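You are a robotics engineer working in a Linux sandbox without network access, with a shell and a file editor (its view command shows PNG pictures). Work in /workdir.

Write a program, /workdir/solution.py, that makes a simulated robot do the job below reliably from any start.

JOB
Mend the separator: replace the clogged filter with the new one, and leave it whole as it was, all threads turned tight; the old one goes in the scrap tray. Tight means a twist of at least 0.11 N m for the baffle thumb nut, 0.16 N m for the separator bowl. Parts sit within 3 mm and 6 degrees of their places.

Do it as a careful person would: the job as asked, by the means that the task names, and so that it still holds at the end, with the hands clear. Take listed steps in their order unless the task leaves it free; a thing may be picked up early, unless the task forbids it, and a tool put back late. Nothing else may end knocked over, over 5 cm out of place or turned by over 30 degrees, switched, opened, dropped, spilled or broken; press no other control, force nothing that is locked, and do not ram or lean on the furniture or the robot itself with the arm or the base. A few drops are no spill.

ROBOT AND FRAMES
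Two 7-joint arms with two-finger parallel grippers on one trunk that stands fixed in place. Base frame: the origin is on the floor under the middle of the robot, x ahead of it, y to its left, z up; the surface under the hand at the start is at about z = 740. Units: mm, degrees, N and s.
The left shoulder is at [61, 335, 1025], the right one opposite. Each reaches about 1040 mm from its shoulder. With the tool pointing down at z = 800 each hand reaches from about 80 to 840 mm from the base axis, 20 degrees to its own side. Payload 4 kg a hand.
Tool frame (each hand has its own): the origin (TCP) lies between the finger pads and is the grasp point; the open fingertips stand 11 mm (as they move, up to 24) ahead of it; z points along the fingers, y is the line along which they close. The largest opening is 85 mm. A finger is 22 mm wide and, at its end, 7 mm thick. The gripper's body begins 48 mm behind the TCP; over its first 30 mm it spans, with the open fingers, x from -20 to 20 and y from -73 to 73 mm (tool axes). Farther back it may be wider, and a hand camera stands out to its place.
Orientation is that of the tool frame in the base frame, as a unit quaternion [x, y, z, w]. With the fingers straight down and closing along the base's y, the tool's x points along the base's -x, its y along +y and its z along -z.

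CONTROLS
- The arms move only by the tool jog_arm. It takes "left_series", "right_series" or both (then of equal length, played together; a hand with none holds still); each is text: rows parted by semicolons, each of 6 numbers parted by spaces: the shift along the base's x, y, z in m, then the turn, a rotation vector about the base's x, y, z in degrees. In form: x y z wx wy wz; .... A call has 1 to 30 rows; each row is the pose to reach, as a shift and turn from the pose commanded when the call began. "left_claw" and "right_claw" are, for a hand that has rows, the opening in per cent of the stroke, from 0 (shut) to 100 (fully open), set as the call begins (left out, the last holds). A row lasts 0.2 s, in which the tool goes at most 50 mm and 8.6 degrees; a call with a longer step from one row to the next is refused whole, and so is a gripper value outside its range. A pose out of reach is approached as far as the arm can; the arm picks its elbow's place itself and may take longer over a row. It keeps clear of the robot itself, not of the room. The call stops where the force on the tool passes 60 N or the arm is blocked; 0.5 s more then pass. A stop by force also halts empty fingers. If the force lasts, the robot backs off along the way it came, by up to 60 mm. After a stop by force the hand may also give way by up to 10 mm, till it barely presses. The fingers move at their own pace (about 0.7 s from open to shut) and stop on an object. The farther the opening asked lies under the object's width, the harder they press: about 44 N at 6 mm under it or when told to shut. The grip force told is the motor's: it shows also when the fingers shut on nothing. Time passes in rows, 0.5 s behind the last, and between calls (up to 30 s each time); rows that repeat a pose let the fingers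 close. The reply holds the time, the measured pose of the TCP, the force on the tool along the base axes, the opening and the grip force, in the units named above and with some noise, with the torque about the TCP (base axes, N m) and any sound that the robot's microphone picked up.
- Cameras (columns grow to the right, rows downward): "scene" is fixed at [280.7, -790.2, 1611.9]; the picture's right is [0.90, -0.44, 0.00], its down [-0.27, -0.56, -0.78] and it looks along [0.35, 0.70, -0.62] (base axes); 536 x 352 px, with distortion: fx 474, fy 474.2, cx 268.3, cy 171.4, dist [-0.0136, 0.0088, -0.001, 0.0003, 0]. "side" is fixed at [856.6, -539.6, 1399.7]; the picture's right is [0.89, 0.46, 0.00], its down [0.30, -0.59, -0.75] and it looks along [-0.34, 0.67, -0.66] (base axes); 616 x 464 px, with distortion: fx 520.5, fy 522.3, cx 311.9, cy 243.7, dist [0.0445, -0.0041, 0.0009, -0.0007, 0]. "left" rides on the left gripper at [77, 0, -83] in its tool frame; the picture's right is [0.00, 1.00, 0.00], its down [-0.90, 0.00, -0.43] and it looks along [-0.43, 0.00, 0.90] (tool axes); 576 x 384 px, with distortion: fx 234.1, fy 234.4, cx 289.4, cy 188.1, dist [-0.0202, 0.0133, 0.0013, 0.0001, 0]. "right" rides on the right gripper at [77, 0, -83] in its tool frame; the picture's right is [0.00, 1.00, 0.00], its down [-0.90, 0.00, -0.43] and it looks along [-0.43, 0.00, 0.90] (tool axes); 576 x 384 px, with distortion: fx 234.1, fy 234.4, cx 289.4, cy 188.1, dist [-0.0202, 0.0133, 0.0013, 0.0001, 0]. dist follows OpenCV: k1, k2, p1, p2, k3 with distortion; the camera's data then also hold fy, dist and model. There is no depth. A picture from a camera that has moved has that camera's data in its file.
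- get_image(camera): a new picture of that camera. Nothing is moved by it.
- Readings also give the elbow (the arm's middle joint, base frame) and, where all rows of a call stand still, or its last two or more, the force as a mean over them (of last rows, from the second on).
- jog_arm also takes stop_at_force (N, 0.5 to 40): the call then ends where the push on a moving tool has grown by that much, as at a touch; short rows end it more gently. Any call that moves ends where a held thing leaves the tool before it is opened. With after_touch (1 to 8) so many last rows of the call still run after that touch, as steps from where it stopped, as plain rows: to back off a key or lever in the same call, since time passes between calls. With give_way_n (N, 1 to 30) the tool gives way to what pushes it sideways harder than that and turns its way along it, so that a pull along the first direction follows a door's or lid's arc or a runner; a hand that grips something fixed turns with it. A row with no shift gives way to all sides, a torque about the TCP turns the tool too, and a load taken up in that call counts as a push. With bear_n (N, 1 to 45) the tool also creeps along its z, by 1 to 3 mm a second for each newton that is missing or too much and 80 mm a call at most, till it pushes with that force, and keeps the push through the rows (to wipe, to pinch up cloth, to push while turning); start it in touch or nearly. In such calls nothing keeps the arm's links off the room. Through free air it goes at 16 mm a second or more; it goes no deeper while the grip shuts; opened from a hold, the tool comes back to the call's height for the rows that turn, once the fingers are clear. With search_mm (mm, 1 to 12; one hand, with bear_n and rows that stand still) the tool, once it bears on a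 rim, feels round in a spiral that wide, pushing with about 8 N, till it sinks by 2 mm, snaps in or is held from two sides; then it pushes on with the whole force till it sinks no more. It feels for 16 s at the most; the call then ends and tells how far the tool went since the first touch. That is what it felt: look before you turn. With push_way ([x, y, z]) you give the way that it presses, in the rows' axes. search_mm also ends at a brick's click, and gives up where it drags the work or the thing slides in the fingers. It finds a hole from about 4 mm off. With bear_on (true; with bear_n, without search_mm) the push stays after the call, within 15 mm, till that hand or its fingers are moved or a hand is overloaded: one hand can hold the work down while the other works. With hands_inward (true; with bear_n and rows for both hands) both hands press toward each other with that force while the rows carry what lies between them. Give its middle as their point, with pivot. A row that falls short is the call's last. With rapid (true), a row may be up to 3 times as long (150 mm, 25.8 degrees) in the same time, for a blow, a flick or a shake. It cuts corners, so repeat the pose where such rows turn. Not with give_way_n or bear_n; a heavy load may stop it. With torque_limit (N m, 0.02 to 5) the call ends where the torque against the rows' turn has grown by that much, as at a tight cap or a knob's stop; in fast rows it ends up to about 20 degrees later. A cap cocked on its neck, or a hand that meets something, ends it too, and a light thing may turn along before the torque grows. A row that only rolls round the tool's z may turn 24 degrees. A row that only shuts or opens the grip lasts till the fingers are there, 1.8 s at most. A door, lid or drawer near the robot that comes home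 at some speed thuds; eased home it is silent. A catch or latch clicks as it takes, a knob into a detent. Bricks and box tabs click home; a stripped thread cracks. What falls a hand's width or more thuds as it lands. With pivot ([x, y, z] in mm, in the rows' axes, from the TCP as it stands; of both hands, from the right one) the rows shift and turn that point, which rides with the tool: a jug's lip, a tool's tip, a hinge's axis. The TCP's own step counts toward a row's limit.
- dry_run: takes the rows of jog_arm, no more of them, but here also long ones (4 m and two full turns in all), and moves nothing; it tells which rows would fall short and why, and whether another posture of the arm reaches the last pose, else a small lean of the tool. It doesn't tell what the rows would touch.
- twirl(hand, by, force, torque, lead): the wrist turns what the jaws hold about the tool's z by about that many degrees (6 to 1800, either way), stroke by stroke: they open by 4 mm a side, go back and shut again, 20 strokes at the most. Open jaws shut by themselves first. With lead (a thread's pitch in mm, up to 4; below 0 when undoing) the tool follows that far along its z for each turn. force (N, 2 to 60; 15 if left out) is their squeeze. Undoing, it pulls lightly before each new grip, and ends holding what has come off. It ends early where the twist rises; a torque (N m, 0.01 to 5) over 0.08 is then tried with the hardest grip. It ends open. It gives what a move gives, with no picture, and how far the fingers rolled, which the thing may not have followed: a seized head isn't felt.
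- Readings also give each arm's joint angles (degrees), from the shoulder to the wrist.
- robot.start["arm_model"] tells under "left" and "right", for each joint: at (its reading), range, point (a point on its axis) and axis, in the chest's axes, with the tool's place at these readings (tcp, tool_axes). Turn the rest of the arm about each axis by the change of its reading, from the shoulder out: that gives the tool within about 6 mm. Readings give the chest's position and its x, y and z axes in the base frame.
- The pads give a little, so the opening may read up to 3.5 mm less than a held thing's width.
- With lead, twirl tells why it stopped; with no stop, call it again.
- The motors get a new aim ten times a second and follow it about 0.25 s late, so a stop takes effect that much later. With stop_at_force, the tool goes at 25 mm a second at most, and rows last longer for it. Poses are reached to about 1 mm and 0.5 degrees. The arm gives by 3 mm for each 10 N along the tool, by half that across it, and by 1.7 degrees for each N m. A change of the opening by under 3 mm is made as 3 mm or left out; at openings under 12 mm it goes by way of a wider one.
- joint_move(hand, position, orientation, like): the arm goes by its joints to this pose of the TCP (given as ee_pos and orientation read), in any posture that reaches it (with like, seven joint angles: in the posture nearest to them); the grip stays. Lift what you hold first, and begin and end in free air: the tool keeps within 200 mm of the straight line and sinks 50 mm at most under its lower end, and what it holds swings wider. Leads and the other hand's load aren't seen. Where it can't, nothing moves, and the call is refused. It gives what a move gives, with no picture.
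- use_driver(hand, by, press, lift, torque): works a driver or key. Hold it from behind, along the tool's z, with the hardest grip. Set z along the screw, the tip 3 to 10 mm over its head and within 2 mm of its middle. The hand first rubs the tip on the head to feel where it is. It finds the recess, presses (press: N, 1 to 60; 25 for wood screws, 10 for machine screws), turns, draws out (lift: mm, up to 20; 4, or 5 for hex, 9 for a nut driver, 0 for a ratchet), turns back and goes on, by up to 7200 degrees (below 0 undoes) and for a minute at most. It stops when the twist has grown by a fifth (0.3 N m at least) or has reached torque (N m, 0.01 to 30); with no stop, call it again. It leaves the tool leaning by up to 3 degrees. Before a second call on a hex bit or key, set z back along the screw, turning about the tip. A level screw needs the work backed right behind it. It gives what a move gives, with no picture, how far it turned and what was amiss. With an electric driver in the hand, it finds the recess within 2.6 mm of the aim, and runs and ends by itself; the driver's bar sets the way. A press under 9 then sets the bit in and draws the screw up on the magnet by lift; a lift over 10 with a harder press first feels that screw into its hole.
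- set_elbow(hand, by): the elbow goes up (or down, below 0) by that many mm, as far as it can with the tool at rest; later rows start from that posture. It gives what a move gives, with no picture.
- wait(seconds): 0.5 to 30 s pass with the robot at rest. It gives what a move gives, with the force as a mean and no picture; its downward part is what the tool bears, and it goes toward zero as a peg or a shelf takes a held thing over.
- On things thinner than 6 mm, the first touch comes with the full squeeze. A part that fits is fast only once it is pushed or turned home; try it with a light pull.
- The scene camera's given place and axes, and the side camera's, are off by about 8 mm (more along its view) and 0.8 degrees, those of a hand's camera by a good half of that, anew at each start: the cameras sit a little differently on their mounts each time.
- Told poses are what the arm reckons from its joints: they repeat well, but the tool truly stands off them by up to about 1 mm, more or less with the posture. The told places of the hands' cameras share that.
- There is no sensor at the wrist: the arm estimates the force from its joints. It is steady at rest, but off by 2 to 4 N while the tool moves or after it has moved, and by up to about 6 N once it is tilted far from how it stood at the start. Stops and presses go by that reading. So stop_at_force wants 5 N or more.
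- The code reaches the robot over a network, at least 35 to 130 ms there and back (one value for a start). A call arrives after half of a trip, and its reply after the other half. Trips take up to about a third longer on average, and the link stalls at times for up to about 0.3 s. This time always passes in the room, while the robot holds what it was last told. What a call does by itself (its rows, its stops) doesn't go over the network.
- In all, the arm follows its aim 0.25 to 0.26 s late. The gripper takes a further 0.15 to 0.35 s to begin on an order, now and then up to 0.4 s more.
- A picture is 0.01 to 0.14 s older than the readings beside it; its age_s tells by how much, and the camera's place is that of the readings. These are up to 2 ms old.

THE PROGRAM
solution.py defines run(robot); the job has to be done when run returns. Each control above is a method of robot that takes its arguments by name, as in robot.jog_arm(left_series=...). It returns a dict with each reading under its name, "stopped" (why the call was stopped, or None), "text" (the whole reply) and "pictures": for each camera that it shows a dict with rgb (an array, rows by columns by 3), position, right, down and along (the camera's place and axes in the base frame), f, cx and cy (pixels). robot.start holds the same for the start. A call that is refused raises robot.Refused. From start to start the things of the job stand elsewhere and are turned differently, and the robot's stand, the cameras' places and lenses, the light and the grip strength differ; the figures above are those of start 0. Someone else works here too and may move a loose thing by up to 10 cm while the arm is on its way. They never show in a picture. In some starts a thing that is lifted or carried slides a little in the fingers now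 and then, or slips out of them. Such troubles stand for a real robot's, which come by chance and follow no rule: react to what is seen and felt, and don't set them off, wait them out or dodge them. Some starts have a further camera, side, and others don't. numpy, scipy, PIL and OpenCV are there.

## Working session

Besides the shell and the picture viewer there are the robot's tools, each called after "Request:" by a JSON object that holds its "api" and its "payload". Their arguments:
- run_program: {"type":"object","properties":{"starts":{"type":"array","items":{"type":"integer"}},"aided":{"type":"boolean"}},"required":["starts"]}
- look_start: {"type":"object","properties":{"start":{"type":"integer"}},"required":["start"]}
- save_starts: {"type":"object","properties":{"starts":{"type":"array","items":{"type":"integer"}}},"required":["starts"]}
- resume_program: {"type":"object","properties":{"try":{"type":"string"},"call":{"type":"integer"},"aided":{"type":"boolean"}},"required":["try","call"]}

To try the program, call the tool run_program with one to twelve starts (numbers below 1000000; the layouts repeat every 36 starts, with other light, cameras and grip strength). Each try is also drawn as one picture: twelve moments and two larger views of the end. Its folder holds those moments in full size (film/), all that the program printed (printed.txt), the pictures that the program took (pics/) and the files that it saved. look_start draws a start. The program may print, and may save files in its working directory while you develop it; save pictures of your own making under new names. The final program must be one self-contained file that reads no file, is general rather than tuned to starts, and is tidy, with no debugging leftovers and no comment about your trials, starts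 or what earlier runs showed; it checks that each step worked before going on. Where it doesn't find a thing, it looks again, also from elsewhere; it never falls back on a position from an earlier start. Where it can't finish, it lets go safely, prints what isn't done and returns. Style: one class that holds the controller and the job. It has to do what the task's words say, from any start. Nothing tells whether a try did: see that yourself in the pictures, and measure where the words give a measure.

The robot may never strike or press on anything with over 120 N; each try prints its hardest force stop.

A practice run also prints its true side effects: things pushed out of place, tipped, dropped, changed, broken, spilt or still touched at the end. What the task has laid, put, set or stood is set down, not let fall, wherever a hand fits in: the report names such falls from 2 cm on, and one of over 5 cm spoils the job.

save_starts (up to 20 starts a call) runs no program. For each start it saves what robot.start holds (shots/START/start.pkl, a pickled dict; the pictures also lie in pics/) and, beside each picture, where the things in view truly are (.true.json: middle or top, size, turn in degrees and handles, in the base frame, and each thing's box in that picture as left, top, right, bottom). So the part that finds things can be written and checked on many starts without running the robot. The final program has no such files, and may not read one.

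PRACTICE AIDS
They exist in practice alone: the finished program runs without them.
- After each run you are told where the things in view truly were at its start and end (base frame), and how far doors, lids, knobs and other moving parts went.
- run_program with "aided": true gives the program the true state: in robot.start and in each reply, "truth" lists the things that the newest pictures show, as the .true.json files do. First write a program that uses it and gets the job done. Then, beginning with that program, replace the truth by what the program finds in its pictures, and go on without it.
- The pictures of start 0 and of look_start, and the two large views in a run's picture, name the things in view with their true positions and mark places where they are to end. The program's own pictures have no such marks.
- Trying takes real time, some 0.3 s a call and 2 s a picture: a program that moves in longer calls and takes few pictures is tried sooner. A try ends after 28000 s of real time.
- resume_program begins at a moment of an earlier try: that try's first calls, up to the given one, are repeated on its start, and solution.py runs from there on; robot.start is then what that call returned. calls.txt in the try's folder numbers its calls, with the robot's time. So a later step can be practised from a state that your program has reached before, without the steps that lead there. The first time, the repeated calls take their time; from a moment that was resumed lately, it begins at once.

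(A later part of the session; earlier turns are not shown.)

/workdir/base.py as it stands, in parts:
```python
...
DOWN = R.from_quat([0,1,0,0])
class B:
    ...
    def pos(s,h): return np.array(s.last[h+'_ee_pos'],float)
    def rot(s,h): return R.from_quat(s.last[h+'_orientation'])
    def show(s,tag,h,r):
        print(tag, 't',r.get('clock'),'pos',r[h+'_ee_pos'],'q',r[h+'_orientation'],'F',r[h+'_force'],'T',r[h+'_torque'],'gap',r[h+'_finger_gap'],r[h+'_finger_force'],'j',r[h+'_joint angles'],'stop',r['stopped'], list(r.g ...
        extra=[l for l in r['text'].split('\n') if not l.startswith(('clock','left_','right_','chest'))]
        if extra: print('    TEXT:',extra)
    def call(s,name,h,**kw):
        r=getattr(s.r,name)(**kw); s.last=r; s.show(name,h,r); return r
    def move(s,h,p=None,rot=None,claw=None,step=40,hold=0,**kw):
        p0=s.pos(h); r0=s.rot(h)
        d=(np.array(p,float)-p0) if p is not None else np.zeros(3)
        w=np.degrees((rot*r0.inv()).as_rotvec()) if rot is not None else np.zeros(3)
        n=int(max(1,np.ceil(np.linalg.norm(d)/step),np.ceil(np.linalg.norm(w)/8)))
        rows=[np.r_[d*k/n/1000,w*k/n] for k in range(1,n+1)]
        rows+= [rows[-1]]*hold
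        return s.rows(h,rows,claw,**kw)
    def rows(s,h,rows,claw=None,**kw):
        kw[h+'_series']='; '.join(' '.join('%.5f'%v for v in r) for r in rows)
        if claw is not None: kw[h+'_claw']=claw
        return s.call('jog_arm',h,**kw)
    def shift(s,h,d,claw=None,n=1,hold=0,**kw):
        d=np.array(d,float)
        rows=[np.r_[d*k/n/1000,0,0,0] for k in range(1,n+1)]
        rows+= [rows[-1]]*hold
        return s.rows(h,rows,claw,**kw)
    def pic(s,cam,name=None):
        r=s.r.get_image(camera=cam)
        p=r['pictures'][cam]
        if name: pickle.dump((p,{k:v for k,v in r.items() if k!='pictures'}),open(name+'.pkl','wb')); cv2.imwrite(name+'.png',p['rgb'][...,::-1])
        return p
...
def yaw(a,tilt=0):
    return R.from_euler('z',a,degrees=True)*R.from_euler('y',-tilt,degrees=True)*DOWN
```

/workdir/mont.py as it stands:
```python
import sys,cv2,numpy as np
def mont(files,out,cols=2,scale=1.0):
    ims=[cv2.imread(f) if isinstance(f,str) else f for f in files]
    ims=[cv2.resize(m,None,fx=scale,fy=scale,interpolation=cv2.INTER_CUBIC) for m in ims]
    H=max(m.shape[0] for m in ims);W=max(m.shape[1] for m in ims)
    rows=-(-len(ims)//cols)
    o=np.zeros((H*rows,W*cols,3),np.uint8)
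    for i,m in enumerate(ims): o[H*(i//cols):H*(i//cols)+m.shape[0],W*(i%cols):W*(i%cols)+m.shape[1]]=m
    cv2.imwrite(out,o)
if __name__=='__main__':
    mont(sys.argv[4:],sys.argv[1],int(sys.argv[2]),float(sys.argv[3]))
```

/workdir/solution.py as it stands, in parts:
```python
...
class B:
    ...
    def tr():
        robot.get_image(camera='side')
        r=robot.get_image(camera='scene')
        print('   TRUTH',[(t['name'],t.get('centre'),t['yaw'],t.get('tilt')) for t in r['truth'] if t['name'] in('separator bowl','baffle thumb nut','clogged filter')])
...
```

```bash
cd /workdir; d=$(ls -d runs/* | tail -1); cut -c1-600 $d/printed.txt
```

```text
jog_arm t 2.4 pos [664.7, -49.9, 899.9] q [0.0, 1.0, 0.0, -0.001] F [-1.0, 0.3, 0.0] T [-0.07, -0.1, 0.04] gap 85.1 0.2 j [14.9, 61.4, -36.2, 39.0, 31.3, 85.9, 143.3] stop None []
    TEXT: ["right joints allow a turn about the tool's z of: [340.0, -30.0]"]
jog_arm t 3.6 pos [665.3, -50.2, 869.8] q [-0.001, 1.0, 0.0, -0.001] F [-0.5, 0.8, -0.3] T [-0.19, -0.07, -0.05] gap 59.1 0.1 j [14.3, 62.7, -35.8, 42.0, 31.6, 81.9, 142.5] stop None []
    TEXT: ["right joints allow a turn about the tool's z of: [340.0, -40.0]"]
jog_arm t 5.0 pos [664.8, -50.2, 818.4] q [-0.001, 1.0, 0.0, -0.001] F [-0.9, 0.8, -0.3] T [-0.14, -0.07, 0.06] gap 59.1 0.1 j [13.7, 65.4, -34.9, 46.3, 32.5, 75.6, 141.1] stop None []
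    TEXT: ["right joints allow a turn about the tool's z of: [350.0, -40.0]"]
jog_arm t 6.2 pos [665.5, -49.3, 818.1] q [0.003, 1.0, -0.003, 0.004] F [-1.0, 1.4, -0.4] T [-0.28, 0.0, 0.12] gap 59.1 0.1 j [13.9, 65.2, -34.6, 46.7, 32.7, 75.1, 140.3] stop None []
    TEXT: ["right joints allow a turn about the tool's z of: [350.0, -40.0]"]
jog_arm t 8.3 pos [665.9, -49.5, 820.3] q [0.003, 1.0, -0.001, 0.004] F [-1.3, 0.4, 2.8] T [-0.17, -0.04, 0.04] gap 40.0 44.2 j [13.8, 65.0, -34.7, 46.7, 32.6, 75.1, 140.3] stop None []
    TEXT: ["right joints allow a turn about the tool's z of: [350.0, -40.0]"]
twirl t 48.4 pos [665.3, -49.8, 822.3] q [0.013, 1.0, 0.0, 0.004] F [-0.6, 0.9, -0.3] T [-0.11, -0.14, 0.0] gap 59.6 0.0 j [14.2, 64.3, -32.8, 47.0, 30.6, 74.6, 140.0] stop None []
    TEXT: ['fingers rolled: -180.0', 'strokes: 4']
   TRUTH [('baffle thumb nut', [665.0, -50.0, 826.0], -89.0, 0), ('separator bowl', [665.0, -50.0, 820.0], 90.0, 0), ('clogged filter', [665.0, -50.0, 807.0], -89.0, 0)]
twirl t 80.6 pos [664.9, -50.4, 823.5] q [0.013, 1.0, 0.003, 0.005] F [0.6, 0.9, -0.2] T [-0.13, 0.14, -0.02] gap 58.9 0.1 j [14.1, 63.8, -31.8, 47.8, 29.5, 73.8, 140.4] stop None []
    TEXT: ['fingers rolled: -180.0', 'strokes: 3']
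   TRUTH [('baffle thumb nut', [665.0, -50.0, 826.0], -90.0, 0), ('separator bowl', [665.0, -50.0, 821.0], -90.0, 0), ('clogged filter', [665.0, -50.0, 807.0], -90.0, 0)]
twirl t 112.5 pos [664.7, -50.3, 826.1] q [0.011, 1.0, 0.003, 0.004] F [-0.2, 1.2, -0.2] T [-0.22, 0.01, -0.05] gap 58.9 0.1 j [14.4, 63.6, -31.2, 47.2, 28.7, 74.3, 141.2] stop None []
    TEXT: ['fingers rolled: -180.0', 'strokes: 3']
   TRUTH [('baffle thumb nut', [665.0, -50.0, 826.0], -90.0, 0), ('separator bowl', [665.0, -50.0, 822.0], 90.0, 0), ('clogged filter', [665.0, -50.0, 807.0], -90.0, 0)]
twirl t 145.0 pos [664.8, -50.4, 827.6] q [0.011, 1.0, 0.003, 0.001] F [-1.4, 0.6, -1.5] T [-0.13, -0.02, -0.11] gap 58.9 0.0 j [14.6, 63.7, -30.7, 46.6, 28.0, 74.9, 141.8] stop None []
    TEXT: ['fingers rolled: -180.0', 'strokes: 3']
   TRUTH [('baffle thumb nut', [665.0, -50.0, 826.0], -89.0, 0), ('separator bowl', [665.0, -50.0, 823.0], -90.0, 0), ('clogged filter', [665.0, -50.0, 807.0], -89.0, 0)]
twirl t 176.9 pos [665.7, -50.2, 829.0] q [0.013, 1.0, 0.003, -0.004] F [-0.6, 0.2, -0.2] T [0.01, -0.04, 0.03] gap 58.9 0.0 j [14.9, 64.1, -30.2, 45.0, 27.1, 76.2, 142.3] stop None []
    TEXT: ['fingers rolled: -180.0', 'strokes: 3']
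   TRUTH [('baffle thumb nut', [665.0, -50.0, 826.0], -89.0, 0), ('separator bowl', [665.0, -50.0, 823.0], 89.0, 0), ('clogged filter', [665.0, -50.0, 807.0], -89.0, 0)]
twirl t 209.4 pos [665.9, -50.4, 831.0] q [0.013, 1.0, 0.002, -0.004] F [-1.3, 1.7, -0.8] T [-0.34, -0.19, -0.01] gap 58.9 0.2 j [15.2, 64.0, -29.6, 44.7, 26.6, 76.5, 142.5] stop None []
    TEXT: ['fingers rolled: -180.0', 'strokes: 3']
   TRUTH [('baffle thumb nut', [665.0, -50.0, 826.0], -89.0, 0), ('separator bowl', [665.0, -50.0, 824.0], -91.0, 0), ('clogged filter', [665.0, -50.0, 807.0], -89.0, 0)]
twirl t 227.8 pos [665.5, -50.7, 836.4] q [-0.161, 0.987, 0.004, -0.004] F [-0.6, 0.0, -2.2] T [-0.04, -0.08, -0.03] gap 40.0 43.4 j [14.2, 64.1, -32.9, 44.5, 29.4, 77.5, 161.5] stop it has come off its thread and is still held []
    TEXT: ['fingers rolled: -140.0', 'strokes: 2', 'stopped: it has come off its thread and is still held']
   TRUTH [('baffle thumb nut', [665.0, -50.0, 826.0], -90.0, 0), ('separator bowl', [666.0, -51.0, 829.0], 49.0, 1), ('clogged filter', [665.0, -50.0, 807.0], -90.0, 0)]
twirl t 247.3 pos [665.6, -51.3, 841.7] q [-0.161, 0.987, 0.004, -0.004] F [-1.1, 2.0, -0.5] T [-0.33, -0.07, -0.03] gap 40.0 43.6 j [14.3, 63.8, -32.9, 44.3, 29.3, 78.1, 161.5] stop it has come off its thread and is still held []
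    TEXT: ['fingers rolled: -180.0', 'strokes: 2', 'stopped: it has come off its thread and is still held']
   TRUTH [('baffle thumb nut', [665.0, -50.0, 826.0], -90.0, 0), ('separator bowl', [665.0, -51.0, 830.0], -133.0, 1), ('clogged filter', [665.0, -50.0, 807.0], -90.0, 0)]
```

```bash
cd /workdir; ls -l --time-style=full-iso runs/004_start0 runs/003_start0 | head -30; cat > exp.py <<'E'
def run(robot):
    import time
    b=B(robot)
    b.show=lambda *a:None
    h='right'
    cmd=b.pos(h).copy()
    def go(d,n=1,hold=0):
        nonlocal cmd
        cmd=cmd+d
        b.shift(h,d,n=n,hold=hold)
        print('d',np.round(d,2),'err',np.round(b.pos(h)-cmd,2),'rot',np.round(np.degrees((b.rot(h)*DOWN.inv()).as_rotvec()),2),'F',b.last[h+'_force'],b.last[h+'_torque'])
    go(np.array([665,-50,900])-cmd,n=10)
    for i in range(2): go(np.zeros(3))
    for d in [(1,0,0),(1,0,0),(-.5,0,0),(-.5,0,0),(0,.5,0),(0,.5,0),(0,-.3,0),(0,-.3,0),(0,0,-20),(0,0,20),(0,0,-20),(0,0,20),(-40,0,0),(40,0,0),(0,40,0),(0,-40,0),(0,-40,0),(0,40,0)]:
        go(np.array(d,float))
    for i in range(3):
        b.call('wait',h,seconds=1.0); print('wait',b.pos(h)-cmd,b.last[h+'_force'],b.last[h+'_torque'])
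    for a in [90,90,90,-90,-90,-90]:
        b.rows(h,[[0,0,0,0,0,-a*k/5] for k in range(1,6)])
        print('roll',a,'err',np.round(b.pos(h)-cmd,2),'z',np.round(np.degrees(b.rot(h).apply([0,0,1])[:2]),2),'F',b.last[h+'_force'],b.last[h+'_torque'],b.last[h+'_joint angles'],b.last['clock'])
        b.pic(h,'r%d'%int(b.last['clock']*10))
    for c in [80,60,50,40,30,20,10,0]:
        b.shift(h,[0,0,0],claw=c); print(c,b.last[h+'_finger_gap'],b.last[h+'_finger_force'],b.last['clock'],b.pos(h)-cmd)
    b.pic(h,'shut')
E
cat base.py exp.py > solution.py
```

```text
runs/003_start0:
total 7416
-rw-r--r-- 1 agent agent     302 1970-01-01 00:00:00.000000000 +0000 calls.txt
drwxr-xr-x 2 agent agent    4096 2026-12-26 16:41:30.290453768 +0000 film
-rw-r--r-- 1 agent agent 1039479 1970-01-01 00:00:00.000000000 +0000 film.png
drwxr-xr-x 2 agent agent    4096 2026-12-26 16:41:26.872317839 +0000 pics
-rw-r--r-- 1 agent agent    4711 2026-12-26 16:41:26.886453920 +0000 printed.txt
-rw-r--r-- 1 agent agent    2810 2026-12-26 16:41:18.352536512 +0000 solution.py
-rw-r--r-- 1 agent agent  665393 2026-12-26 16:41:20.684718247 +0000 v1.pkl
-rw-r--r-- 1 agent agent  264459 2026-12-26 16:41:20.698454198 +0000 v1.png
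-rw-r--r-- 1 agent agent  665393 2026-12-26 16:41:21.477599913 +0000 v2.pkl
-rw-r--r-- 1 agent agent  269985 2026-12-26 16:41:21.486454163 +0000 v2.png
-rw-r--r-- 1 agent agent  665393 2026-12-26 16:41:22.134454134 +0000 v3.pkl
-rw-r--r-- 1 agent agent  271302 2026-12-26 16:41:22.146454133 +0000 v3.png
-rw-r--r-- 1 agent agent  665393 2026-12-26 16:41:23.085421771 +0000 v4.pkl
-rw-r--r-- 1 agent agent  267261 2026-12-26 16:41:23.094454091 +0000 v4.png
-rw-r--r-- 1 agent agent  665393 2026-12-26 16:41:23.744764895 +0000 v5.pkl
-rw-r--r-- 1 agent agent  260937 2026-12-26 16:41:23.754454061 +0000 v5.png
-rw-r--r-- 1 agent agent  665393 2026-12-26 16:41:25.006049050 +0000 v6.pkl
-rw-r--r-- 1 agent agent  256623 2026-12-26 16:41:25.014454005 +0000 v6.png
-rw-r--r-- 1 agent agent  665393 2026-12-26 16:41:26.406543457 +0000 v7.pkl
-rw-r--r-- 1 agent agent  252395 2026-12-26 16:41:26.414453942 +0000 v7.png

runs/004_start0:
total 4272
-rw-r--r-- 1 agent agent     601 1970-01-01 00:00:00.000000000 +0000 calls.txt
drwxr-xr-x 2 agent agent    4096 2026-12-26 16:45:29.294443034 +0000 film
-rw-r--r-- 1 agent agent 1499193 1970-01-01 00:00:00.000000000 +0000 film.png
drwxr-xr-x 2 agent agent    4096 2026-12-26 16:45:17.687110214 +0000 pics
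-rw-r--r-- 1 agent agent    4767 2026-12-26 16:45:17.306443573 +0000 printed.txt
```

Request:
{"api": "run_program", "payload": {"starts": [0], "aided": true}}

```text
start 0: the program ran to its end; ended at 47 s after 45 calls; force stops 0; side effects: none; picture: runs/005_start0/film.png
truly, at the start (base frame, mm): new filter middle [693.0, -164.0, 761.0], turned 58.0 degrees; baffle thumb nut middle [665.0, -50.0, 826.0], turned -90.0 degrees; separator bowl middle [665.0, -50.0, 820.0], turned -90.0 degrees; clogged filter middle [665.0, -50.0, 807.0], turned -90.0 degrees; trap scrap top [665.0, 180.0, 752.0], turned -90.0 degrees; scrap tray middle [665.0, 180.0, 759.0], turned -90.0 degrees; separator head middle [665.0, -50.0, 790.0], turned -90.0 degrees; separator project board middle [655.0, -50.0, 752.0], turned -90.0 degrees
truly, at the end (base frame, mm): new filter middle [693.0, -164.0, 761.0], turned 58.0 degrees; baffle thumb nut middle [665.0, -50.0, 826.0], turned -90.0 degrees; separator bowl middle [665.0, -50.0, 820.0], turned -90.0 degrees; clogged filter middle [665.0, -50.0, 807.0], turned -90.0 degrees; trap scrap top [665.0, 180.0, 752.0], turned -90.0 degrees; separator head middle [665.0, -50.0, 790.0], turned -90.0 degrees; separator project board middle [655.0, -50.0, 752.0], turned -90.0 degrees; scrap tray middle [665.0, 180.0, 759.0], turned -90.0 degrees; separator leaflet middle [933.0, -10.0, 873.0], turned -86.0 degrees
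9] [-0.15, 0.08, 0.05]
d [ 0.  -0.3  0. ] err [ 0.  -0.2  0.4] rot [ 0.11 -0.11  0.  ] F [0.1, 0.6, 0.8] [-0.16, 0.08, 0.05]
d [ 0.  -0.3  0. ] err [0.  0.1 0.4] rot [ 0.11 -0.11  0.  ] F [0.2, 0.4, 0.7] [-0.13, 0.08, 0.05]
d [  0.   0. -20.] err [ 0.  -0.3  0.9] rot [ 0.11 -0.23  0.  ] F [-1.6, 0.4, 0.0] [-0.1, -0.15, -0.05]
d [ 0.  0. 20.] err [-0.3 -0.2 -0.1] rot [0.11 0.   0.  ] F [0.1, 0.6, -0.3] [-0.08, 0.08, 0.01]
d [  0.   0. -20.] err [-0.1 -0.3  0.2] rot [ 0.11 -0.11  0.  ] F [-0.2, 0.7, 0.9] [-0.16, -0.01, 0.0]
d [ 0.  0. 20.] err [-0.6 -0.1 -1. ] rot [0.11 0.   0.  ] F [0.3, 1.1, -1.8] [-0.28, 0.15, -0.14]
d [-40.   0.   0.] err [-0.2 -0.4  1. ] rot [ 0.11 -0.23  0.  ] F [-0.1, 1.5, -0.1] [-0.13, 0.07, -0.01]
d [40.  0.  0.] err [ 0.   0.1 -0.2] rot [0.11 0.11 0.  ] F [-3.0, -0.4, -0.3] [0.04, -0.38, 0.1]
d [ 0. 40.  0.] err [ 0.5 -2.3  0.1] rot [-0.11 -0.11 -0.11] F [-1.5, -1.1, -0.6] [0.11, -0.25, -0.01]
d [  0. -40.   0.] err [-1.3  1.  -0.3] rot [ 0.23 -0.11  0.11] F [-0.7, 0.2, 0.2] [-0.1, 0.07, -0.15]
d [  0. -40.   0.] err [-1.1  0.5  0. ] rot [ 0.23 -0.11  0.11] F [-1.8, 1.6, -0.7] [-0.22, -0.19, 0.0]
d [ 0. 40.  0.] err [ 0.3 -0.4  0.9] rot [ 0.11 -0.11  0.  ] F [-0.9, 1.2, -1.0] [-0.17, -0.1, 0.03]
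wait [ 0.2 -0.5  0.7] [-0.9, 1.1, -1.0] [-0.14, -0.09, 0.02]
wait [ 0.2 -0.5  0.7] [-0.6, 1.0, -0.9] [-0.13, -0.06, 0.01]
wait [ 0.2 -0.5  0.7] [-0.8, 1.0, -1.0] [-0.13, -0.07, 0.02]
roll 90 err [-0.1 -0.3 -0.4] z [0.16 0.  ] F [-0.4, 1.0, 0.1] [-0.22, 0.03, 0.08] [33.9, 58.8, 30.5, 40.8, -25.9, 84.7, 75.6] 26.6
roll 90 err [-0.2  0.7  0.3] z [-0.23 -0.34] F [-0.2, 1.3, -1.1] [-0.21, -0.09, -0.06] [39.5, 63.1, 54.2, 40.0, -46.1, 90.9, -8.2] 28.8
roll 90 err [-0.1 -0.6 -0.3] z [0.24 0.08] F [-1.3, 1.0, -1.0] [-0.17, -0.15, -0.02] [42.0, 65.4, 65.8, 41.7, -56.2, 93.4, -94.8] 31.1
roll -90 err [ 0.4 -0.3 -0.2] z [ 0.23 -0.23] F [0.6, 0.3, -1.1] [-0.17, 0.26, -0.01] [25.3, 57.6, 1.6, 39.8, -1.1, 82.5, -24.1] 33.0
roll -90 err [-0.3 -0.8 -0.6] z [ 0.   -0.16] F [-0.1, 1.2, 1.0] [-0.29, -0.03, -0.01] [12.0, 64.5, -50.7, 38.6, 44.4, 88.9, 49.3] 35.2
roll -90 err [ 0.4 -0.8  0. ] z [0.11 0.23] F [-0.3, 0.2, -1.4] [0.02, -0.06, -0.03] [10.0, 67.4, -63.1, 38.6, 55.4, 92.1, 136.1] 37.5
80 68.3 0.1 38.8 [-0.1 -0.8 -0.2]
60 51.3 0.0 39.9 [-0.1 -0.8 -0.2]
50 42.1 0.0 41.1 [-0.1 -0.8 -0.2]
40 34.0 0.0 42.1 [-0.1 -0.8 -0.2]
30 25.3 0.1 43.1 [-0.1 -0.8 -0.2]
20 17.2 0.1 44.2 [-0.1 -0.8 -0.2]
10 8.5 0.0 45.4 [-0.1 -0.8 -0.2]
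0 0.0 35.2 46.6 [-0.1 -0.8 -0.2]
```

```bash
cd /workdir; d=$(ls -d runs/* | tail -1); cut -c1-600 $d/printed.txt; ls $d
```

```text
d [ 241.4  129.7 -177.4] err [0.5 0.3 0. ] rot [0.   0.11 0.  ] F [-1.3, 0.0, 0.1] [-0.14, -0.24, -0.08]
d [0. 0. 0.] err [-0.4  0.  -0.4] rot [ 0.11 -0.11  0.  ] F [-0.4, 0.1, -0.9] [-0.08, -0.09, 0.02]
d [0. 0. 0.] err [-0.4  0.  -0.2] rot [ 0.11 -0.11  0.  ] F [-0.4, 0.0, -0.9] [-0.07, -0.08, 0.03]
d [1. 0. 0.] err [-0.1  0.1  0.1] rot [ 0.11 -0.11  0.  ] F [-0.1, -0.1, -0.4] [-0.13, 0.02, -0.01]
d [1. 0. 0.] err [-0.2  0.1  0. ] rot [0.11 0.   0.  ] F [-0.4, 0.3, 0.2] [-0.11, 0.03, 0.08]
d [-0.5  0.   0. ] err [0.4 0.  0.4] rot [ 0.11 -0.11  0.  ] F [-0.1, 0.3, 0.3] [-0.12, 0.07, 0.09]
d [-0.5  0.   0. ] err [-0.2  0.5  0.3] rot [ 0.   -0.11  0.  ] F [-0.1, 0.3, 0.8] [-0.12, 0.04, 0.05]
d [0.  0.5 0. ] err [0.  0.  0.5] rot [ 0.11 -0.11  0.  ] F [0.1, 0.4, 0.8] [-0.13, 0.07, 0.05]
d [0.  0.5 0. ] err [ 0.  -0.5  0.4] rot [ 0.11 -0.11  0.  ] F [0.1, 0.6, 0.9] [-0.15, 0.08, 0.05]
d [ 0.  -0.3  0. ] err [ 0.  -0.2  0.4] rot [ 0.11 -0.11  0.  ] F [0.1, 0.6, 0.8] [-0.16, 0.08, 0.05]
d [ 0.  -0.3  0. ] err [0.  0.1 0.4] rot [ 0.11 -0.11  0.  ] F [0.2, 0.4, 0.7] [-0.13, 0.08, 0.05]
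d [  0.   0. -20.] err [ 0.  -0.3  0.9] rot [ 0.11 -0.23  0.  ] F [-1.6, 0.4, 0.0] [-0.1, -0.15, -0.05]
d [ 0.  0. 20.] err [-0.3 -0.2 -0.1] rot [0.11 0.   0.  ] F [0.1, 0.6, -0.3] [-0.08, 0.08, 0.01]
d [  0.   0. -20.] err [-0.1 -0.3  0.2] rot [ 0.11 -0.11  0.  ] F [-0.2, 0.7, 0.9] [-0.16, -0.01, 0.0]
d [ 0.  0. 20.] err [-0.6 -0.1 -1. ] rot [0.11 0.   0.  ] F [0.3, 1.1, -1.8] [-0.28, 0.15, -0.14]
d [-40.   0.   0.] err [-0.2 -0.4  1. ] rot [ 0.11 -0.23  0.  ] F [-0.1, 1.5, -0.1] [-0.13, 0.07, -0.01]
d [40.  0.  0.] err [ 0.   0.1 -0.2] rot [0.11 0.11 0.  ] F [-3.0, -0.4, -0.3] [0.04, -0.38, 0.1]
d [ 0. 40.  0.] err [ 0.5 -2.3  0.1] rot [-0.11 -0.11 -0.11] F [-1.5, -1.1, -0.6] [0.11, -0.25, -0.01]
d [  0. -40.   0.] err [-1.3  1.  -0.3] rot [ 0.23 -0.11  0.11] F [-0.7, 0.2, 0.2] [-0.1, 0.07, -0.15]
d [  0. -40.   0.] err [-1.1  0.5  0. ] rot [ 0.23 -0.11  0.11] F [-1.8, 1.6, -0.7] [-0.22, -0.19, 0.0]
d [ 0. 40.  0.] err [ 0.3 -0.4  0.9] rot [ 0.11 -0.11  0.  ] F [-0.9, 1.2, -1.0] [-0.17, -0.1, 0.03]
wait [ 0.2 -0.5  0.7] [-0.9, 1.1, -1.0] [-0.14, -0.09, 0.02]
wait [ 0.2 -0.5  0.7] [-0.6, 1.0, -0.9] [-0.13, -0.06, 0.01]
wait [ 0.2 -0.5  0.7] [-0.8, 1.0, -1.0] [-0.13, -0.07, 0.02]
roll 90 err [-0.1 -0.3 -0.4] z [0.16 0.  ] F [-0.4, 1.0, 0.1] [-0.22, 0.03, 0.08] [33.9, 58.8, 30.5, 40.8, -25.9, 84.7, 75.6] 26.6
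roll 90 err [-0.2  0.7  0.3] z [-0.23 -0.34] F [-0.2, 1.3, -1.1] [-0.21, -0.09, -0.06] [39.5, 63.1, 54.2, 40.0, -46.1, 90.9, -8.2] 28.8
roll 90 err [-0.1 -0.6 -0.3] z [0.24 0.08] F [-1.3, 1.0, -1.0] [-0.17, -0.15, -0.02] [42.0, 65.4, 65.8, 41.7, -56.2, 93.4, -94.8] 31.1
roll -90 err [ 0.4 -0.3 -0.2] z [ 0.23 -0.23] F [0.6, 0.3, -1.1] [-0.17, 0.26, -0.01] [25.3, 57.6, 1.6, 39.8, -1.1, 82.5, -24.1] 33.0
roll -90 err [-0.3 -0.8 -0.6] z [ 0.   -0.16] F [-0.1, 1.2, 1.0] [-0.29, -0.03, -0.01] [12.0, 64.5, -50.7, 38.6, 44.4, 88.9, 49.3] 35.2
roll -90 err [ 0.4 -0.8  0. ] z [0.11 0.23] F [-0.3, 0.2, -1.4] [0.02, -0.06, -0.03] [10.0, 67.4, -63.1, 38.6, 55.4, 92.1, 136.1] 37.5
80 68.3 0.1 38.8 [-0.1 -0.8 -0.2]
60 51.3 0.0 39.9 [-0.1 -0.8 -0.2]
50 42.1 0.0 41.1 [-0.1 -0.8 -0.2]
40 34.0 0.0 42.1 [-0.1 -0.8 -0.2]
30 25.3 0.1 43.1 [-0.1 -0.8 -0.2]
20 17.2 0.1 44.2 [-0.1 -0.8 -0.2]
10 8.5 0.0 45.4 [-0.1 -0.8 -0.2]
0 0.0 35.2 46.6 [-0.1 -0.8 -0.2]
calls.txt
film
film.png
pics
printed.txt
r266.pkl
r266.png
r288.pkl
r288.png
r311.pkl
r311.png
r330.pkl
r330.png
r352.pkl
r352.png
r375.pkl
r375.png
shut.pkl
shut.png
solution.py
```

```bash
cd /workdir; cat >> base.py <<'E'
def _settle(s,h,p,rot=None,tol=0.3,tries=4,**kw):
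    show=s.show; s.show=lambda *a:None
    s.move(h,p,rot,**kw)
    for i in range(tries):
        e=np.array(p)-s.pos(h)
        if np.linalg.norm(e[:2])<tol and abs(e[2])<0.8: break
        s.move(h,p,rot)
    s.show=show; s.show('settled',h,s.last)
B.settle=_settle
def _tr(s):
    r=s.r.get_image(camera='side')
    print('   TRUTH',[(t['name'],t.get('centre'),t['yaw'],t.get('tilt')) for t in r['truth'] if t['name'] in('separator bowl','baffle thumb nut','clogged filter','new filter')])
B.tr=_tr
E
sed -i "s/if not l.startswith(('clock','left_','right_','chest'))/if not l.startswith(('clock','left_','right_','chest','right joints','left joints'))/" base.py
cat > exp.py <<'E'
def run(robot):
    b=B(robot)
    h='right'
    S=np.array([665.,-50,0]); Z=lambda z:np.array([0,0,z])
    PB=np.array([590.,-170,0]); PN=np.array([590.,-260,0])
    b.move(h,S+Z(900),yaw(0),claw=70)
    b.settle(h,S+Z(821),yaw(0))
    r=b.call('twirl',h,hand=h,by=-1800,force=30,lead=-1.5); b.tr()
    if not r['stopped']: r=b.call('twirl',h,hand=h,by=-1800,force=30,lead=-1.5); b.tr()
    b.pic(h,'a1')
    b.shift(h,[0,0,55],n=4); b.tr()
    b.pic(h,'a2')
    b.move(h,PB+Z(885),yaw(0))
    b.move(h,PB+Z(800),yaw(0))
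    b.shift(h,[0,0,-25],n=10,stop_at_force=6); b.tr()
    b.shift(h,[0,0,0],claw=70); b.pic(h,'a3')
    b.move(h,PB+Z(885),yaw(0)); b.pic(h,'a4')
    b.move(h,S+Z(885),yaw(0),claw=55); b.pic(h,'a5')
    b.settle(h,S+Z(845),yaw(0)); b.pic(h,'a6')
    r=b.call('twirl',h,hand=h,by=-1800,force=30,lead=-1.0); b.tr()
    if not r['stopped']: r=b.call('twirl',h,hand=h,by=-1800,force=30,lead=-1.0); b.tr()
    b.shift(h,[0,0,30],n=4); b.tr(); b.pic(h,'a7')
    b.move(h,PN+Z(885),yaw(0))
    b.move(h,PN+Z(790),yaw(0))
    b.shift(h,[0,0,-25],n=10,stop_at_force=6); b.tr()
    b.shift(h,[0,0,0],claw=55); b.pic(h,'a8')
    b.move(h,PN+Z(885),yaw(0))
    b.move(h,S+Z(885),yaw(0),claw=55); b.pic(h,'a9')
    b.settle(h,S+Z(825),yaw(0))
    b.shift(h,[0,0,0],claw=20); b.pic(h,'a10')
    b.shift(h,[0,0,45],n=4); b.tr(); b.pic(h,'a11')
E
cat base.py exp.py > solution.py
```

```text
(no output)
```

Request:
{"api": "run_program", "payload": {"starts": [0], "aided": true}}

```text
start 0: the program ran to its end; ended at 308 s after 53 calls; force stops 0; side effects: trap nut is still touched; picture: runs/006_start0/film.png
truly, at the start (base frame, mm): new filter middle [693.0, -164.0, 761.0], turned 58.0 degrees; baffle thumb nut middle [665.0, -50.0, 826.0], turned -90.0 degrees; separator bowl middle [665.0, -50.0, 820.0], turned -90.0 degrees; clogged filter middle [665.0, -50.0, 807.0], turned -90.0 degrees; trap scrap top [665.0, 180.0, 752.0], turned -90.0 degrees; scrap tray middle [665.0, 180.0, 759.0], turned -90.0 degrees; separator head middle [665.0, -50.0, 790.0], turned -90.0 degrees; separator project board middle [655.0, -50.0, 752.0], turned -90.0 degrees
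truly, at the end (base frame, mm): new filter middle [693.0, -164.0, 761.0], turned 58.0 degrees; baffle thumb nut middle [665.0, -50.0, 876.0], turned -71.0 degrees; separator bowl middle [589.0, -169.0, 783.0], turned -89.0 degrees; clogged filter middle [665.0, -50.0, 852.0], turned -90.0 degrees; trap scrap top [665.0, 180.0, 752.0], turned -90.0 degrees; separator head middle [665.0, -50.0, 835.0], turned -90.0 degrees; separator project board middle [655.0, -50.0, 752.0], turned -90.0 degrees; scrap tray middle [665.0, 180.0, 759.0], turned -90.0 degrees; separator leaflet middle [933.0, -10.0, 873.0], turned -86.0 degrees
gged filter', [665.0, -50.0, 807.0], -90.0, 0)]
jog_arm t 290.1 pos [590.5, -260.8, 885.6] q [-0.001, 1.0, 0.001, 0.001] F [-0.6, 0.9, -0.4] T [-0.11, -0.1, 0.05] gap 38.9 0.0 j [-10.6, 43.0, -32.3, 80.7, 24.1, 63.0, 154.5] stop None []
jog_arm t 291.2 pos [589.7, -258.8, 789.4] q [-0.002, 1.0, 0.0, 0.0] F [-2.0, 1.6, 0.5] T [-0.28, -0.19, -0.04] gap 38.9 0.0 j [-8.8, 50.6, -28.9, 85.9, 28.7, 51.0, 150.6] stop None []
jog_arm t 293.9 pos [590.2, -259.5, 770.6] q [-0.002, 1.0, 0.0, 0.0] F [-1.1, 0.5, 0.0] T [-0.13, -0.1, -0.07] gap 38.9 0.3 j [-8.5, 52.3, -28.2, 86.3, 29.8, 48.9, 150.0] stop stopped in row 10 (right hand): the force on the tool changed by as much as was asked; the commanded pose now lies on the row's line, as far along as the tool got []
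    TEXT: ["stopped in row 10 (right hand): the force on the tool changed by as much as was asked; the commanded pose now lies on the row's line, as far along as the tool got"]
   TRUTH [('new filter', [693.0, -164.0, 761.0], 58.0, 0), ('baffle thumb nut', [665.0, -49.0, 831.0], -71.0, 0), ('separator bowl', [589.0, -169.0, 783.0], -89.0, 0), ('clogged filter', [665.0, -50.0, 807.0], -90.0, 0)]
jog_arm t 295.2 pos [590.2, -259.5, 770.6] q [-0.002, 1.0, 0.0, 0.0] F [-0.3, 0.7, -0.7] T [-0.14, -0.08, -0.05] gap 46.7 0.0 j [-8.5, 52.3, -28.2, 86.4, 29.8, 48.9, 149.9] stop None []
jog_arm t 296.5 pos [589.4, -260.2, 885.7] q [0.002, 1.0, -0.001, 0.0] F [-0.9, 0.2, -1.0] T [-0.1, -0.08, 0.01] gap 46.7 0.1 j [-10.9, 43.2, -33.2, 80.7, 24.9, 63.5, 153.5] stop None []
jog_arm t 299.0 pos [666.0, -50.0, 885.3] q [0.002, 1.0, -0.001, 0.0] F [-0.4, -0.1, -0.9] T [-0.1, 0.02, 0.0] gap 46.7 0.1 j [16.1, 61.1, -30.0, 40.4, 26.3, 83.0, 144.6] stop None []
settled t 304.0 pos [665.2, -49.9, 824.4] q [0.002, 1.0, -0.001, 0.0] F [-0.9, 1.5, 0.9] T [-0.24, -0.11, -0.03] gap 46.7 0.0 j [15.3, 63.9, -29.3, 46.1, 27.1, 75.0, 143.1] stop None []
jog_arm t 305.9 pos [665.4, -49.7, 825.6] q [0.002, 1.0, 0.0, -0.003] F [-2.0, 1.9, 2.2] T [-0.36, -0.4, -0.02] gap 24.8 43.2 j [15.3, 64.1, -29.4, 45.4, 27.0, 75.6, 143.3] stop None []
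jog_arm t 307.4 pos [665.4, -49.9, 870.8] q [0.001, 1.0, 0.0, -0.003] F [-2.5, 1.5, -4.2] T [-0.39, -0.41, -0.03] gap 24.8 43.3 j [15.8, 61.8, -29.8, 41.8, 26.2, 81.2, 144.5] stop None []
   TRUTH [('new filter', [693.0, -164.0, 761.0], 58.0, 0), ('baffle thumb nut', [665.0, -50.0, 876.0], -71.0, 0), ('separator bowl', [589.0, -169.0, 783.0], -89.0, 0), ('clogged filter', [665.0, -50.0, 852.0], -90.0, 0)]
```

```bash
cd /workdir; d=$(ls -d runs/* | tail -1); cut -c1-600 $d/printed.txt; cd $d; tail -3 calls.txt; python3 ../../mont.py /tmp/a.png 3 1 a{1,2,3,4,5,6,7,8,9,10,11}.png
```

```text
jog_arm t 2.4 pos [664.7, -49.9, 899.8] q [0.0, 1.0, 0.0, -0.001] F [-1.1, 0.3, -0.1] T [-0.07, -0.1, 0.04] gap 59.1 0.0 j [14.8, 61.4, -36.2, 39.0, 31.3, 85.9, 143.3] stop None []
settled t 4.2 pos [664.8, -49.8, 821.0] q [0.0, 1.0, 0.001, 0.001] F [0.2, 0.6, -0.1] T [-0.03, 0.11, 0.12] gap 59.1 0.0 j [13.6, 65.1, -35.0, 46.6, 32.4, 75.4, 141.0] stop None []
twirl t 70.2 pos [665.2, -49.7, 823.5] q [-0.176, 0.984, 0.002, 0.003] F [-0.6, 0.9, 0.1] T [-0.12, -0.11, -0.08] gap 58.9 0.1 j [13.4, 64.8, -35.3, 46.8, 32.7, 75.3, 161.1] stop None []
    TEXT: ['fingers rolled: -561.0', 'strokes: 5']
   TRUTH [('new filter', [693.0, -164.0, 761.0], 58.0, 0), ('baffle thumb nut', [665.0, -50.0, 826.0], -89.0, 0), ('separator bowl', [665.0, -50.0, 822.0], 111.0, 0), ('clogged filter', [665.0, -50.0, 807.0], -89.0, 0)]
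twirl t 123.7 pos [665.0, -50.4, 832.4] q [-0.172, 0.985, 0.003, 0.0] F [0.0, 1.1, -2.3] T [-0.2, 0.12, -0.03] gap 40.0 42.8 j [13.7, 64.2, -34.2, 45.9, 31.1, 76.4, 161.6] stop it has come off its thread and is still held []
    TEXT: ['fingers rolled: -540.0', 'strokes: 4', 'stopped: it has come off its thread and is still held']
   TRUTH [('new filter', [693.0, -164.0, 761.0], 58.0, 0), ('baffle thumb nut', [665.0, -50.0, 826.0], -89.0, 0), ('separator bowl', [664.0, -50.0, 829.0], -69.0, 1), ('clogged filter', [665.0, -50.0, 807.0], -89.0, 0)]
jog_arm t 125.3 pos [664.9, -50.3, 887.2] q [-0.173, 0.985, 0.003, 0.0] F [-1.5, 0.0, -1.2] T [-0.06, -0.16, 0.04] gap 40.0 43.5 j [14.6, 61.5, -34.8, 40.9, 30.0, 83.4, 163.2] stop None []
   TRUTH [('new filter', [693.0, -164.0, 761.0], 58.0, 0), ('baffle thumb nut', [665.0, -50.0, 826.0], -89.0, 0), ('separator bowl', [664.0, -50.0, 884.0], -69.0, 1), ('clogged filter', [665.0, -50.0, 807.0], -89.0, 0)]
jog_arm t 127.0 pos [590.4, -169.9, 885.5] q [-0.001, 1.0, -0.002, 0.001] F [-0.7, 1.6, -1.4] T [-0.26, -0.1, -0.03] gap 40.0 43.3 j [-0.6, 45.6, -33.3, 76.0, 25.8, 65.8, 144.8] stop None []
jog_arm t 128.2 pos [589.6, -169.7, 800.4] q [-0.002, 1.0, 0.001, 0.002] F [-1.5, 0.4, -1.4] T [-0.08, -0.21, 0.02] gap 40.0 43.1 j [0.1, 51.8, -30.8, 81.3, 29.5, 54.7, 141.9] stop None []
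jog_arm t 130.3 pos [589.7, -169.4, 787.0] q [-0.002, 1.0, 0.001, 0.001] F [-2.1, 0.5, 0.5] T [-0.07, -0.32, -0.09] gap 40.0 43.1 j [0.4, 53.0, -30.3, 81.6, 30.1, 53.3, 141.4] stop stopped in row 8 (right hand): the force on the tool changed by as much as was asked; the commanded pose now lies on the row's line, as far along as the tool got []
    TEXT: ["stopped in row 8 (right hand): the force on the tool changed by as much as was asked; the commanded pose now lies on the row's line, as far along as the tool got"]
   TRUTH [('new filter', [693.0, -164.0, 761.0], 58.0, 0), ('baffle thumb nut', [665.0, -50.0, 826.0], -89.0, 0), ('separator bowl', [589.0, -169.0, 784.0], -89.0, 0), ('clogged filter', [665.0, -50.0, 807.0], -89.0, 0)]
jog_arm t 131.8 pos [589.7, -169.3, 787.0] q [-0.002, 1.0, 0.001, 0.001] F [-1.9, 0.5, 0.5] T [-0.08, -0.3, -0.09] gap 59.6 0.0 j [0.4, 53.0, -30.3, 81.6, 30.1, 53.3, 141.4] stop None []
jog_arm t 133.8 pos [590.3, -170.6, 884.6] q [0.002, 1.0, 0.001, 0.0] F [-0.8, 1.8, 0.3] T [-0.29, -0.1, 0.01] gap 59.6 0.0 j [-1.2, 45.9, -34.0, 76.1, 26.0, 65.8, 144.4] stop None []
jog_arm t 136.1 pos [664.7, -50.3, 885.7] q [0.002, 1.0, 0.001, 0.0] F [-1.6, 0.7, -1.1] T [-0.07, -0.2, -0.02] gap 46.7 0.0 j [15.6, 61.0, -31.4, 41.0, 27.2, 82.8, 144.0] stop None []
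settled t 141.2 pos [665.3, -49.4, 845.5] q [0.002, 1.0, 0.004, -0.003] F [-1.3, 1.6, -1.0] T [-0.22, -0.13, -0.06] gap 46.7 0.2 j [15.0, 63.2, -31.0, 44.0, 27.5, 78.1, 143.4] stop None []
twirl t 214.7 pos [665.4, -51.0, 849.0] q [-0.173, 0.985, 0.0, -0.003] F [-1.0, 0.5, 0.0] T [-0.18, -0.14, 0.0] gap 38.9 0.1 j [14.7, 63.4, -32.8, 43.6, 29.5, 79.1, 162.9] stop None []
    TEXT: ['fingers rolled: -740.0', 'strokes: 5']
   TRUTH [('new filter', [693.0, -164.0, 761.0], 58.0, 0), ('baffle thumb nut', [665.0, -50.0, 828.0], -70.0, 0), ('separator bowl', [589.0, -169.0, 783.0], -89.0, 0), ('clogged filter', [665.0, -50.0, 807.0], -90.0, 0)]
twirl t 286.4 pos [665.1, -49.7, 851.3] q [-0.172, 0.985, 0.002, 0.002] F [-0.9, 0.8, -0.3] T [-0.11, -0.06, -0.05] gap 38.9 0.1 j [14.6, 62.6, -32.4, 44.8, 29.0, 78.0, 162.6] stop None []
    TEXT: ['fingers rolled: -720.0', 'strokes: 5']
   TRUTH [('new filter', [693.0, -164.0, 761.0], 58.0, 0), ('baffle thumb nut', [665.0, -49.0, 831.0], -71.0, 0), ('separator bowl', [589.0, -169.0, 783.0], -89.0, 0), ('clogged filter', [665.0, -50.0, 807.0], -90.0, 0)]
jog_arm t 287.9 pos [664.4, -49.6, 881.2] q [-0.172, 0.985, 0.002, 0.002] F [0.1, 1.9, -1.3] T [-0.36, 0.1, -0.04] gap 38.9 0.0 j [15.0, 61.1, -32.7, 42.2, 28.5, 81.8, 163.3] stop None []
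   TRUTH [('new filter', [693.0, -164.0, 761.0], 58.0, 0), ('baffle thumb nut', [665.0, -49.0, 831.0], -71.0, 0), ('separator bowl', [589.0, -169.0, 783.0], -89.0, 0), ('clogged filter', [665.0, -50.0, 807.0], -90.0, 0)]
jog_arm t 290.1 pos [590.5, -260.8, 885.6] q [-0.001, 1.0, 0.001, 0.001] F [-0.6, 0.9, -0.4] T [-0.11, -0.1, 0.05] gap 38.9 0.0 j [-10.6, 43.0, -32.3, 80.7, 24.1, 63.0, 154.5] stop None []
jog_arm t 291.2 pos [589.7, -258.8, 789.4] q [-0.002, 1.0, 0.0, 0.0] F [-2.0, 1.6, 0.5] T [-0.28, -0.19, -0.04] gap 38.9 0.0 j [-8.8, 50.6, -28.9, 85.9, 28.7, 51.0, 150.6] stop None []
jog_arm t 293.9 pos [590.2, -259.5, 770.6] q [-0.002, 1.0, 0.0, 0.0] F [-1.1, 0.5, 0.0] T [-0.13, -0.1, -0.07] gap 38.9 0.3 j [-8.5, 52.3, -28.2, 86.3, 29.8, 48.9, 150.0] stop stopped in row 10 (right hand): the force on the tool changed by as much as was asked; the commanded pose now lies on the row's line, as far along as the tool got []
    TEXT: ["stopped in row 10 (right hand): the force on the tool changed by as much as was asked; the commanded pose now lies on the row's line, as far along as the tool got"]
   TRUTH [('new filter', [693.0, -164.0, 761.0], 58.0, 0), ('baffle thumb nut', [665.0, -49.0, 831.0], -71.0, 0), ('separator bowl', [589.0, -169.0, 783.0], -89.0, 0), ('clogged filter', [665.0, -50.0, 807.0], -90.0, 0)]
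jog_arm t 295.2 pos [590.2, -259.5, 770.6] q [-0.002, 1.0, 0.0, 0.0] F [-0.3, 0.7, -0.7] T [-0.14, -0.08, -0.05] gap 46.7 0.0 j [-8.5, 52.3, -28.2, 86.4, 29.8, 48.9, 149.9] stop None []
jog_arm t 296.5 pos [589.4, -260.2, 885.7] q [0.002, 1.0, -0.001, 0.0] F [-0.9, 0.2, -1.0] T [-0.1, -0.08, 0.01] gap 46.7 0.1 j [-10.9, 43.2, -33.2, 80.7, 24.9, 63.5, 153.5] stop None []
jog_arm t 299.0 pos [666.0, -50.0, 885.3] q [0.002, 1.0, -0.001, 0.0] F [-0.4, -0.1, -0.9] T [-0.1, 0.02, 0.0] gap 46.7 0.1 j [16.1, 61.1, -30.0, 40.4, 26.3, 83.0, 144.6] stop None []
settled t 304.0 pos [665.2, -49.9, 824.4] q [0.002, 1.0, -0.001, 0.0] F [-0.9, 1.5, 0.9] T [-0.24, -0.11, -0.03] gap 46.7 0.0 j [15.3, 63.9, -29.3, 46.1, 27.1, 75.0, 143.1] stop None []
jog_arm t 305.9 pos [665.4, -49.7, 825.6] q [0.002, 1.0, 0.0, -0.003] F [-2.0, 1.9, 2.2] T [-0.36, -0.4, -0.02] gap 24.8 43.2 j [15.3, 64.1, -29.4, 45.4, 27.0, 75.6, 143.3] stop None []
jog_arm t 307.4 pos [665.4, -49.9, 870.8] q [0.001, 1.0, 0.0, -0.003] F [-2.5, 1.5, -4.2] T [-0.39, -0.41, -0.03] gap 24.8 43.3 j [15.8, 61.8, -29.8, 41.8, 26.2, 81.2, 144.5] stop None []
   TRUTH [('new filter', [693.0, -164.0, 761.0], 58.0, 0), ('baffle thumb nut', [665.0, -50.0, 876.0], -71.0, 0), ('separator bowl', [589.0, -169.0, 783.0], -89.0, 0), ('clogged filter', [665.0, -50.0, 852.0], -90.0, 0)]
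51 307.4 s jog_arm
52 307.5 s get_image
53 307.6 s get_image
```

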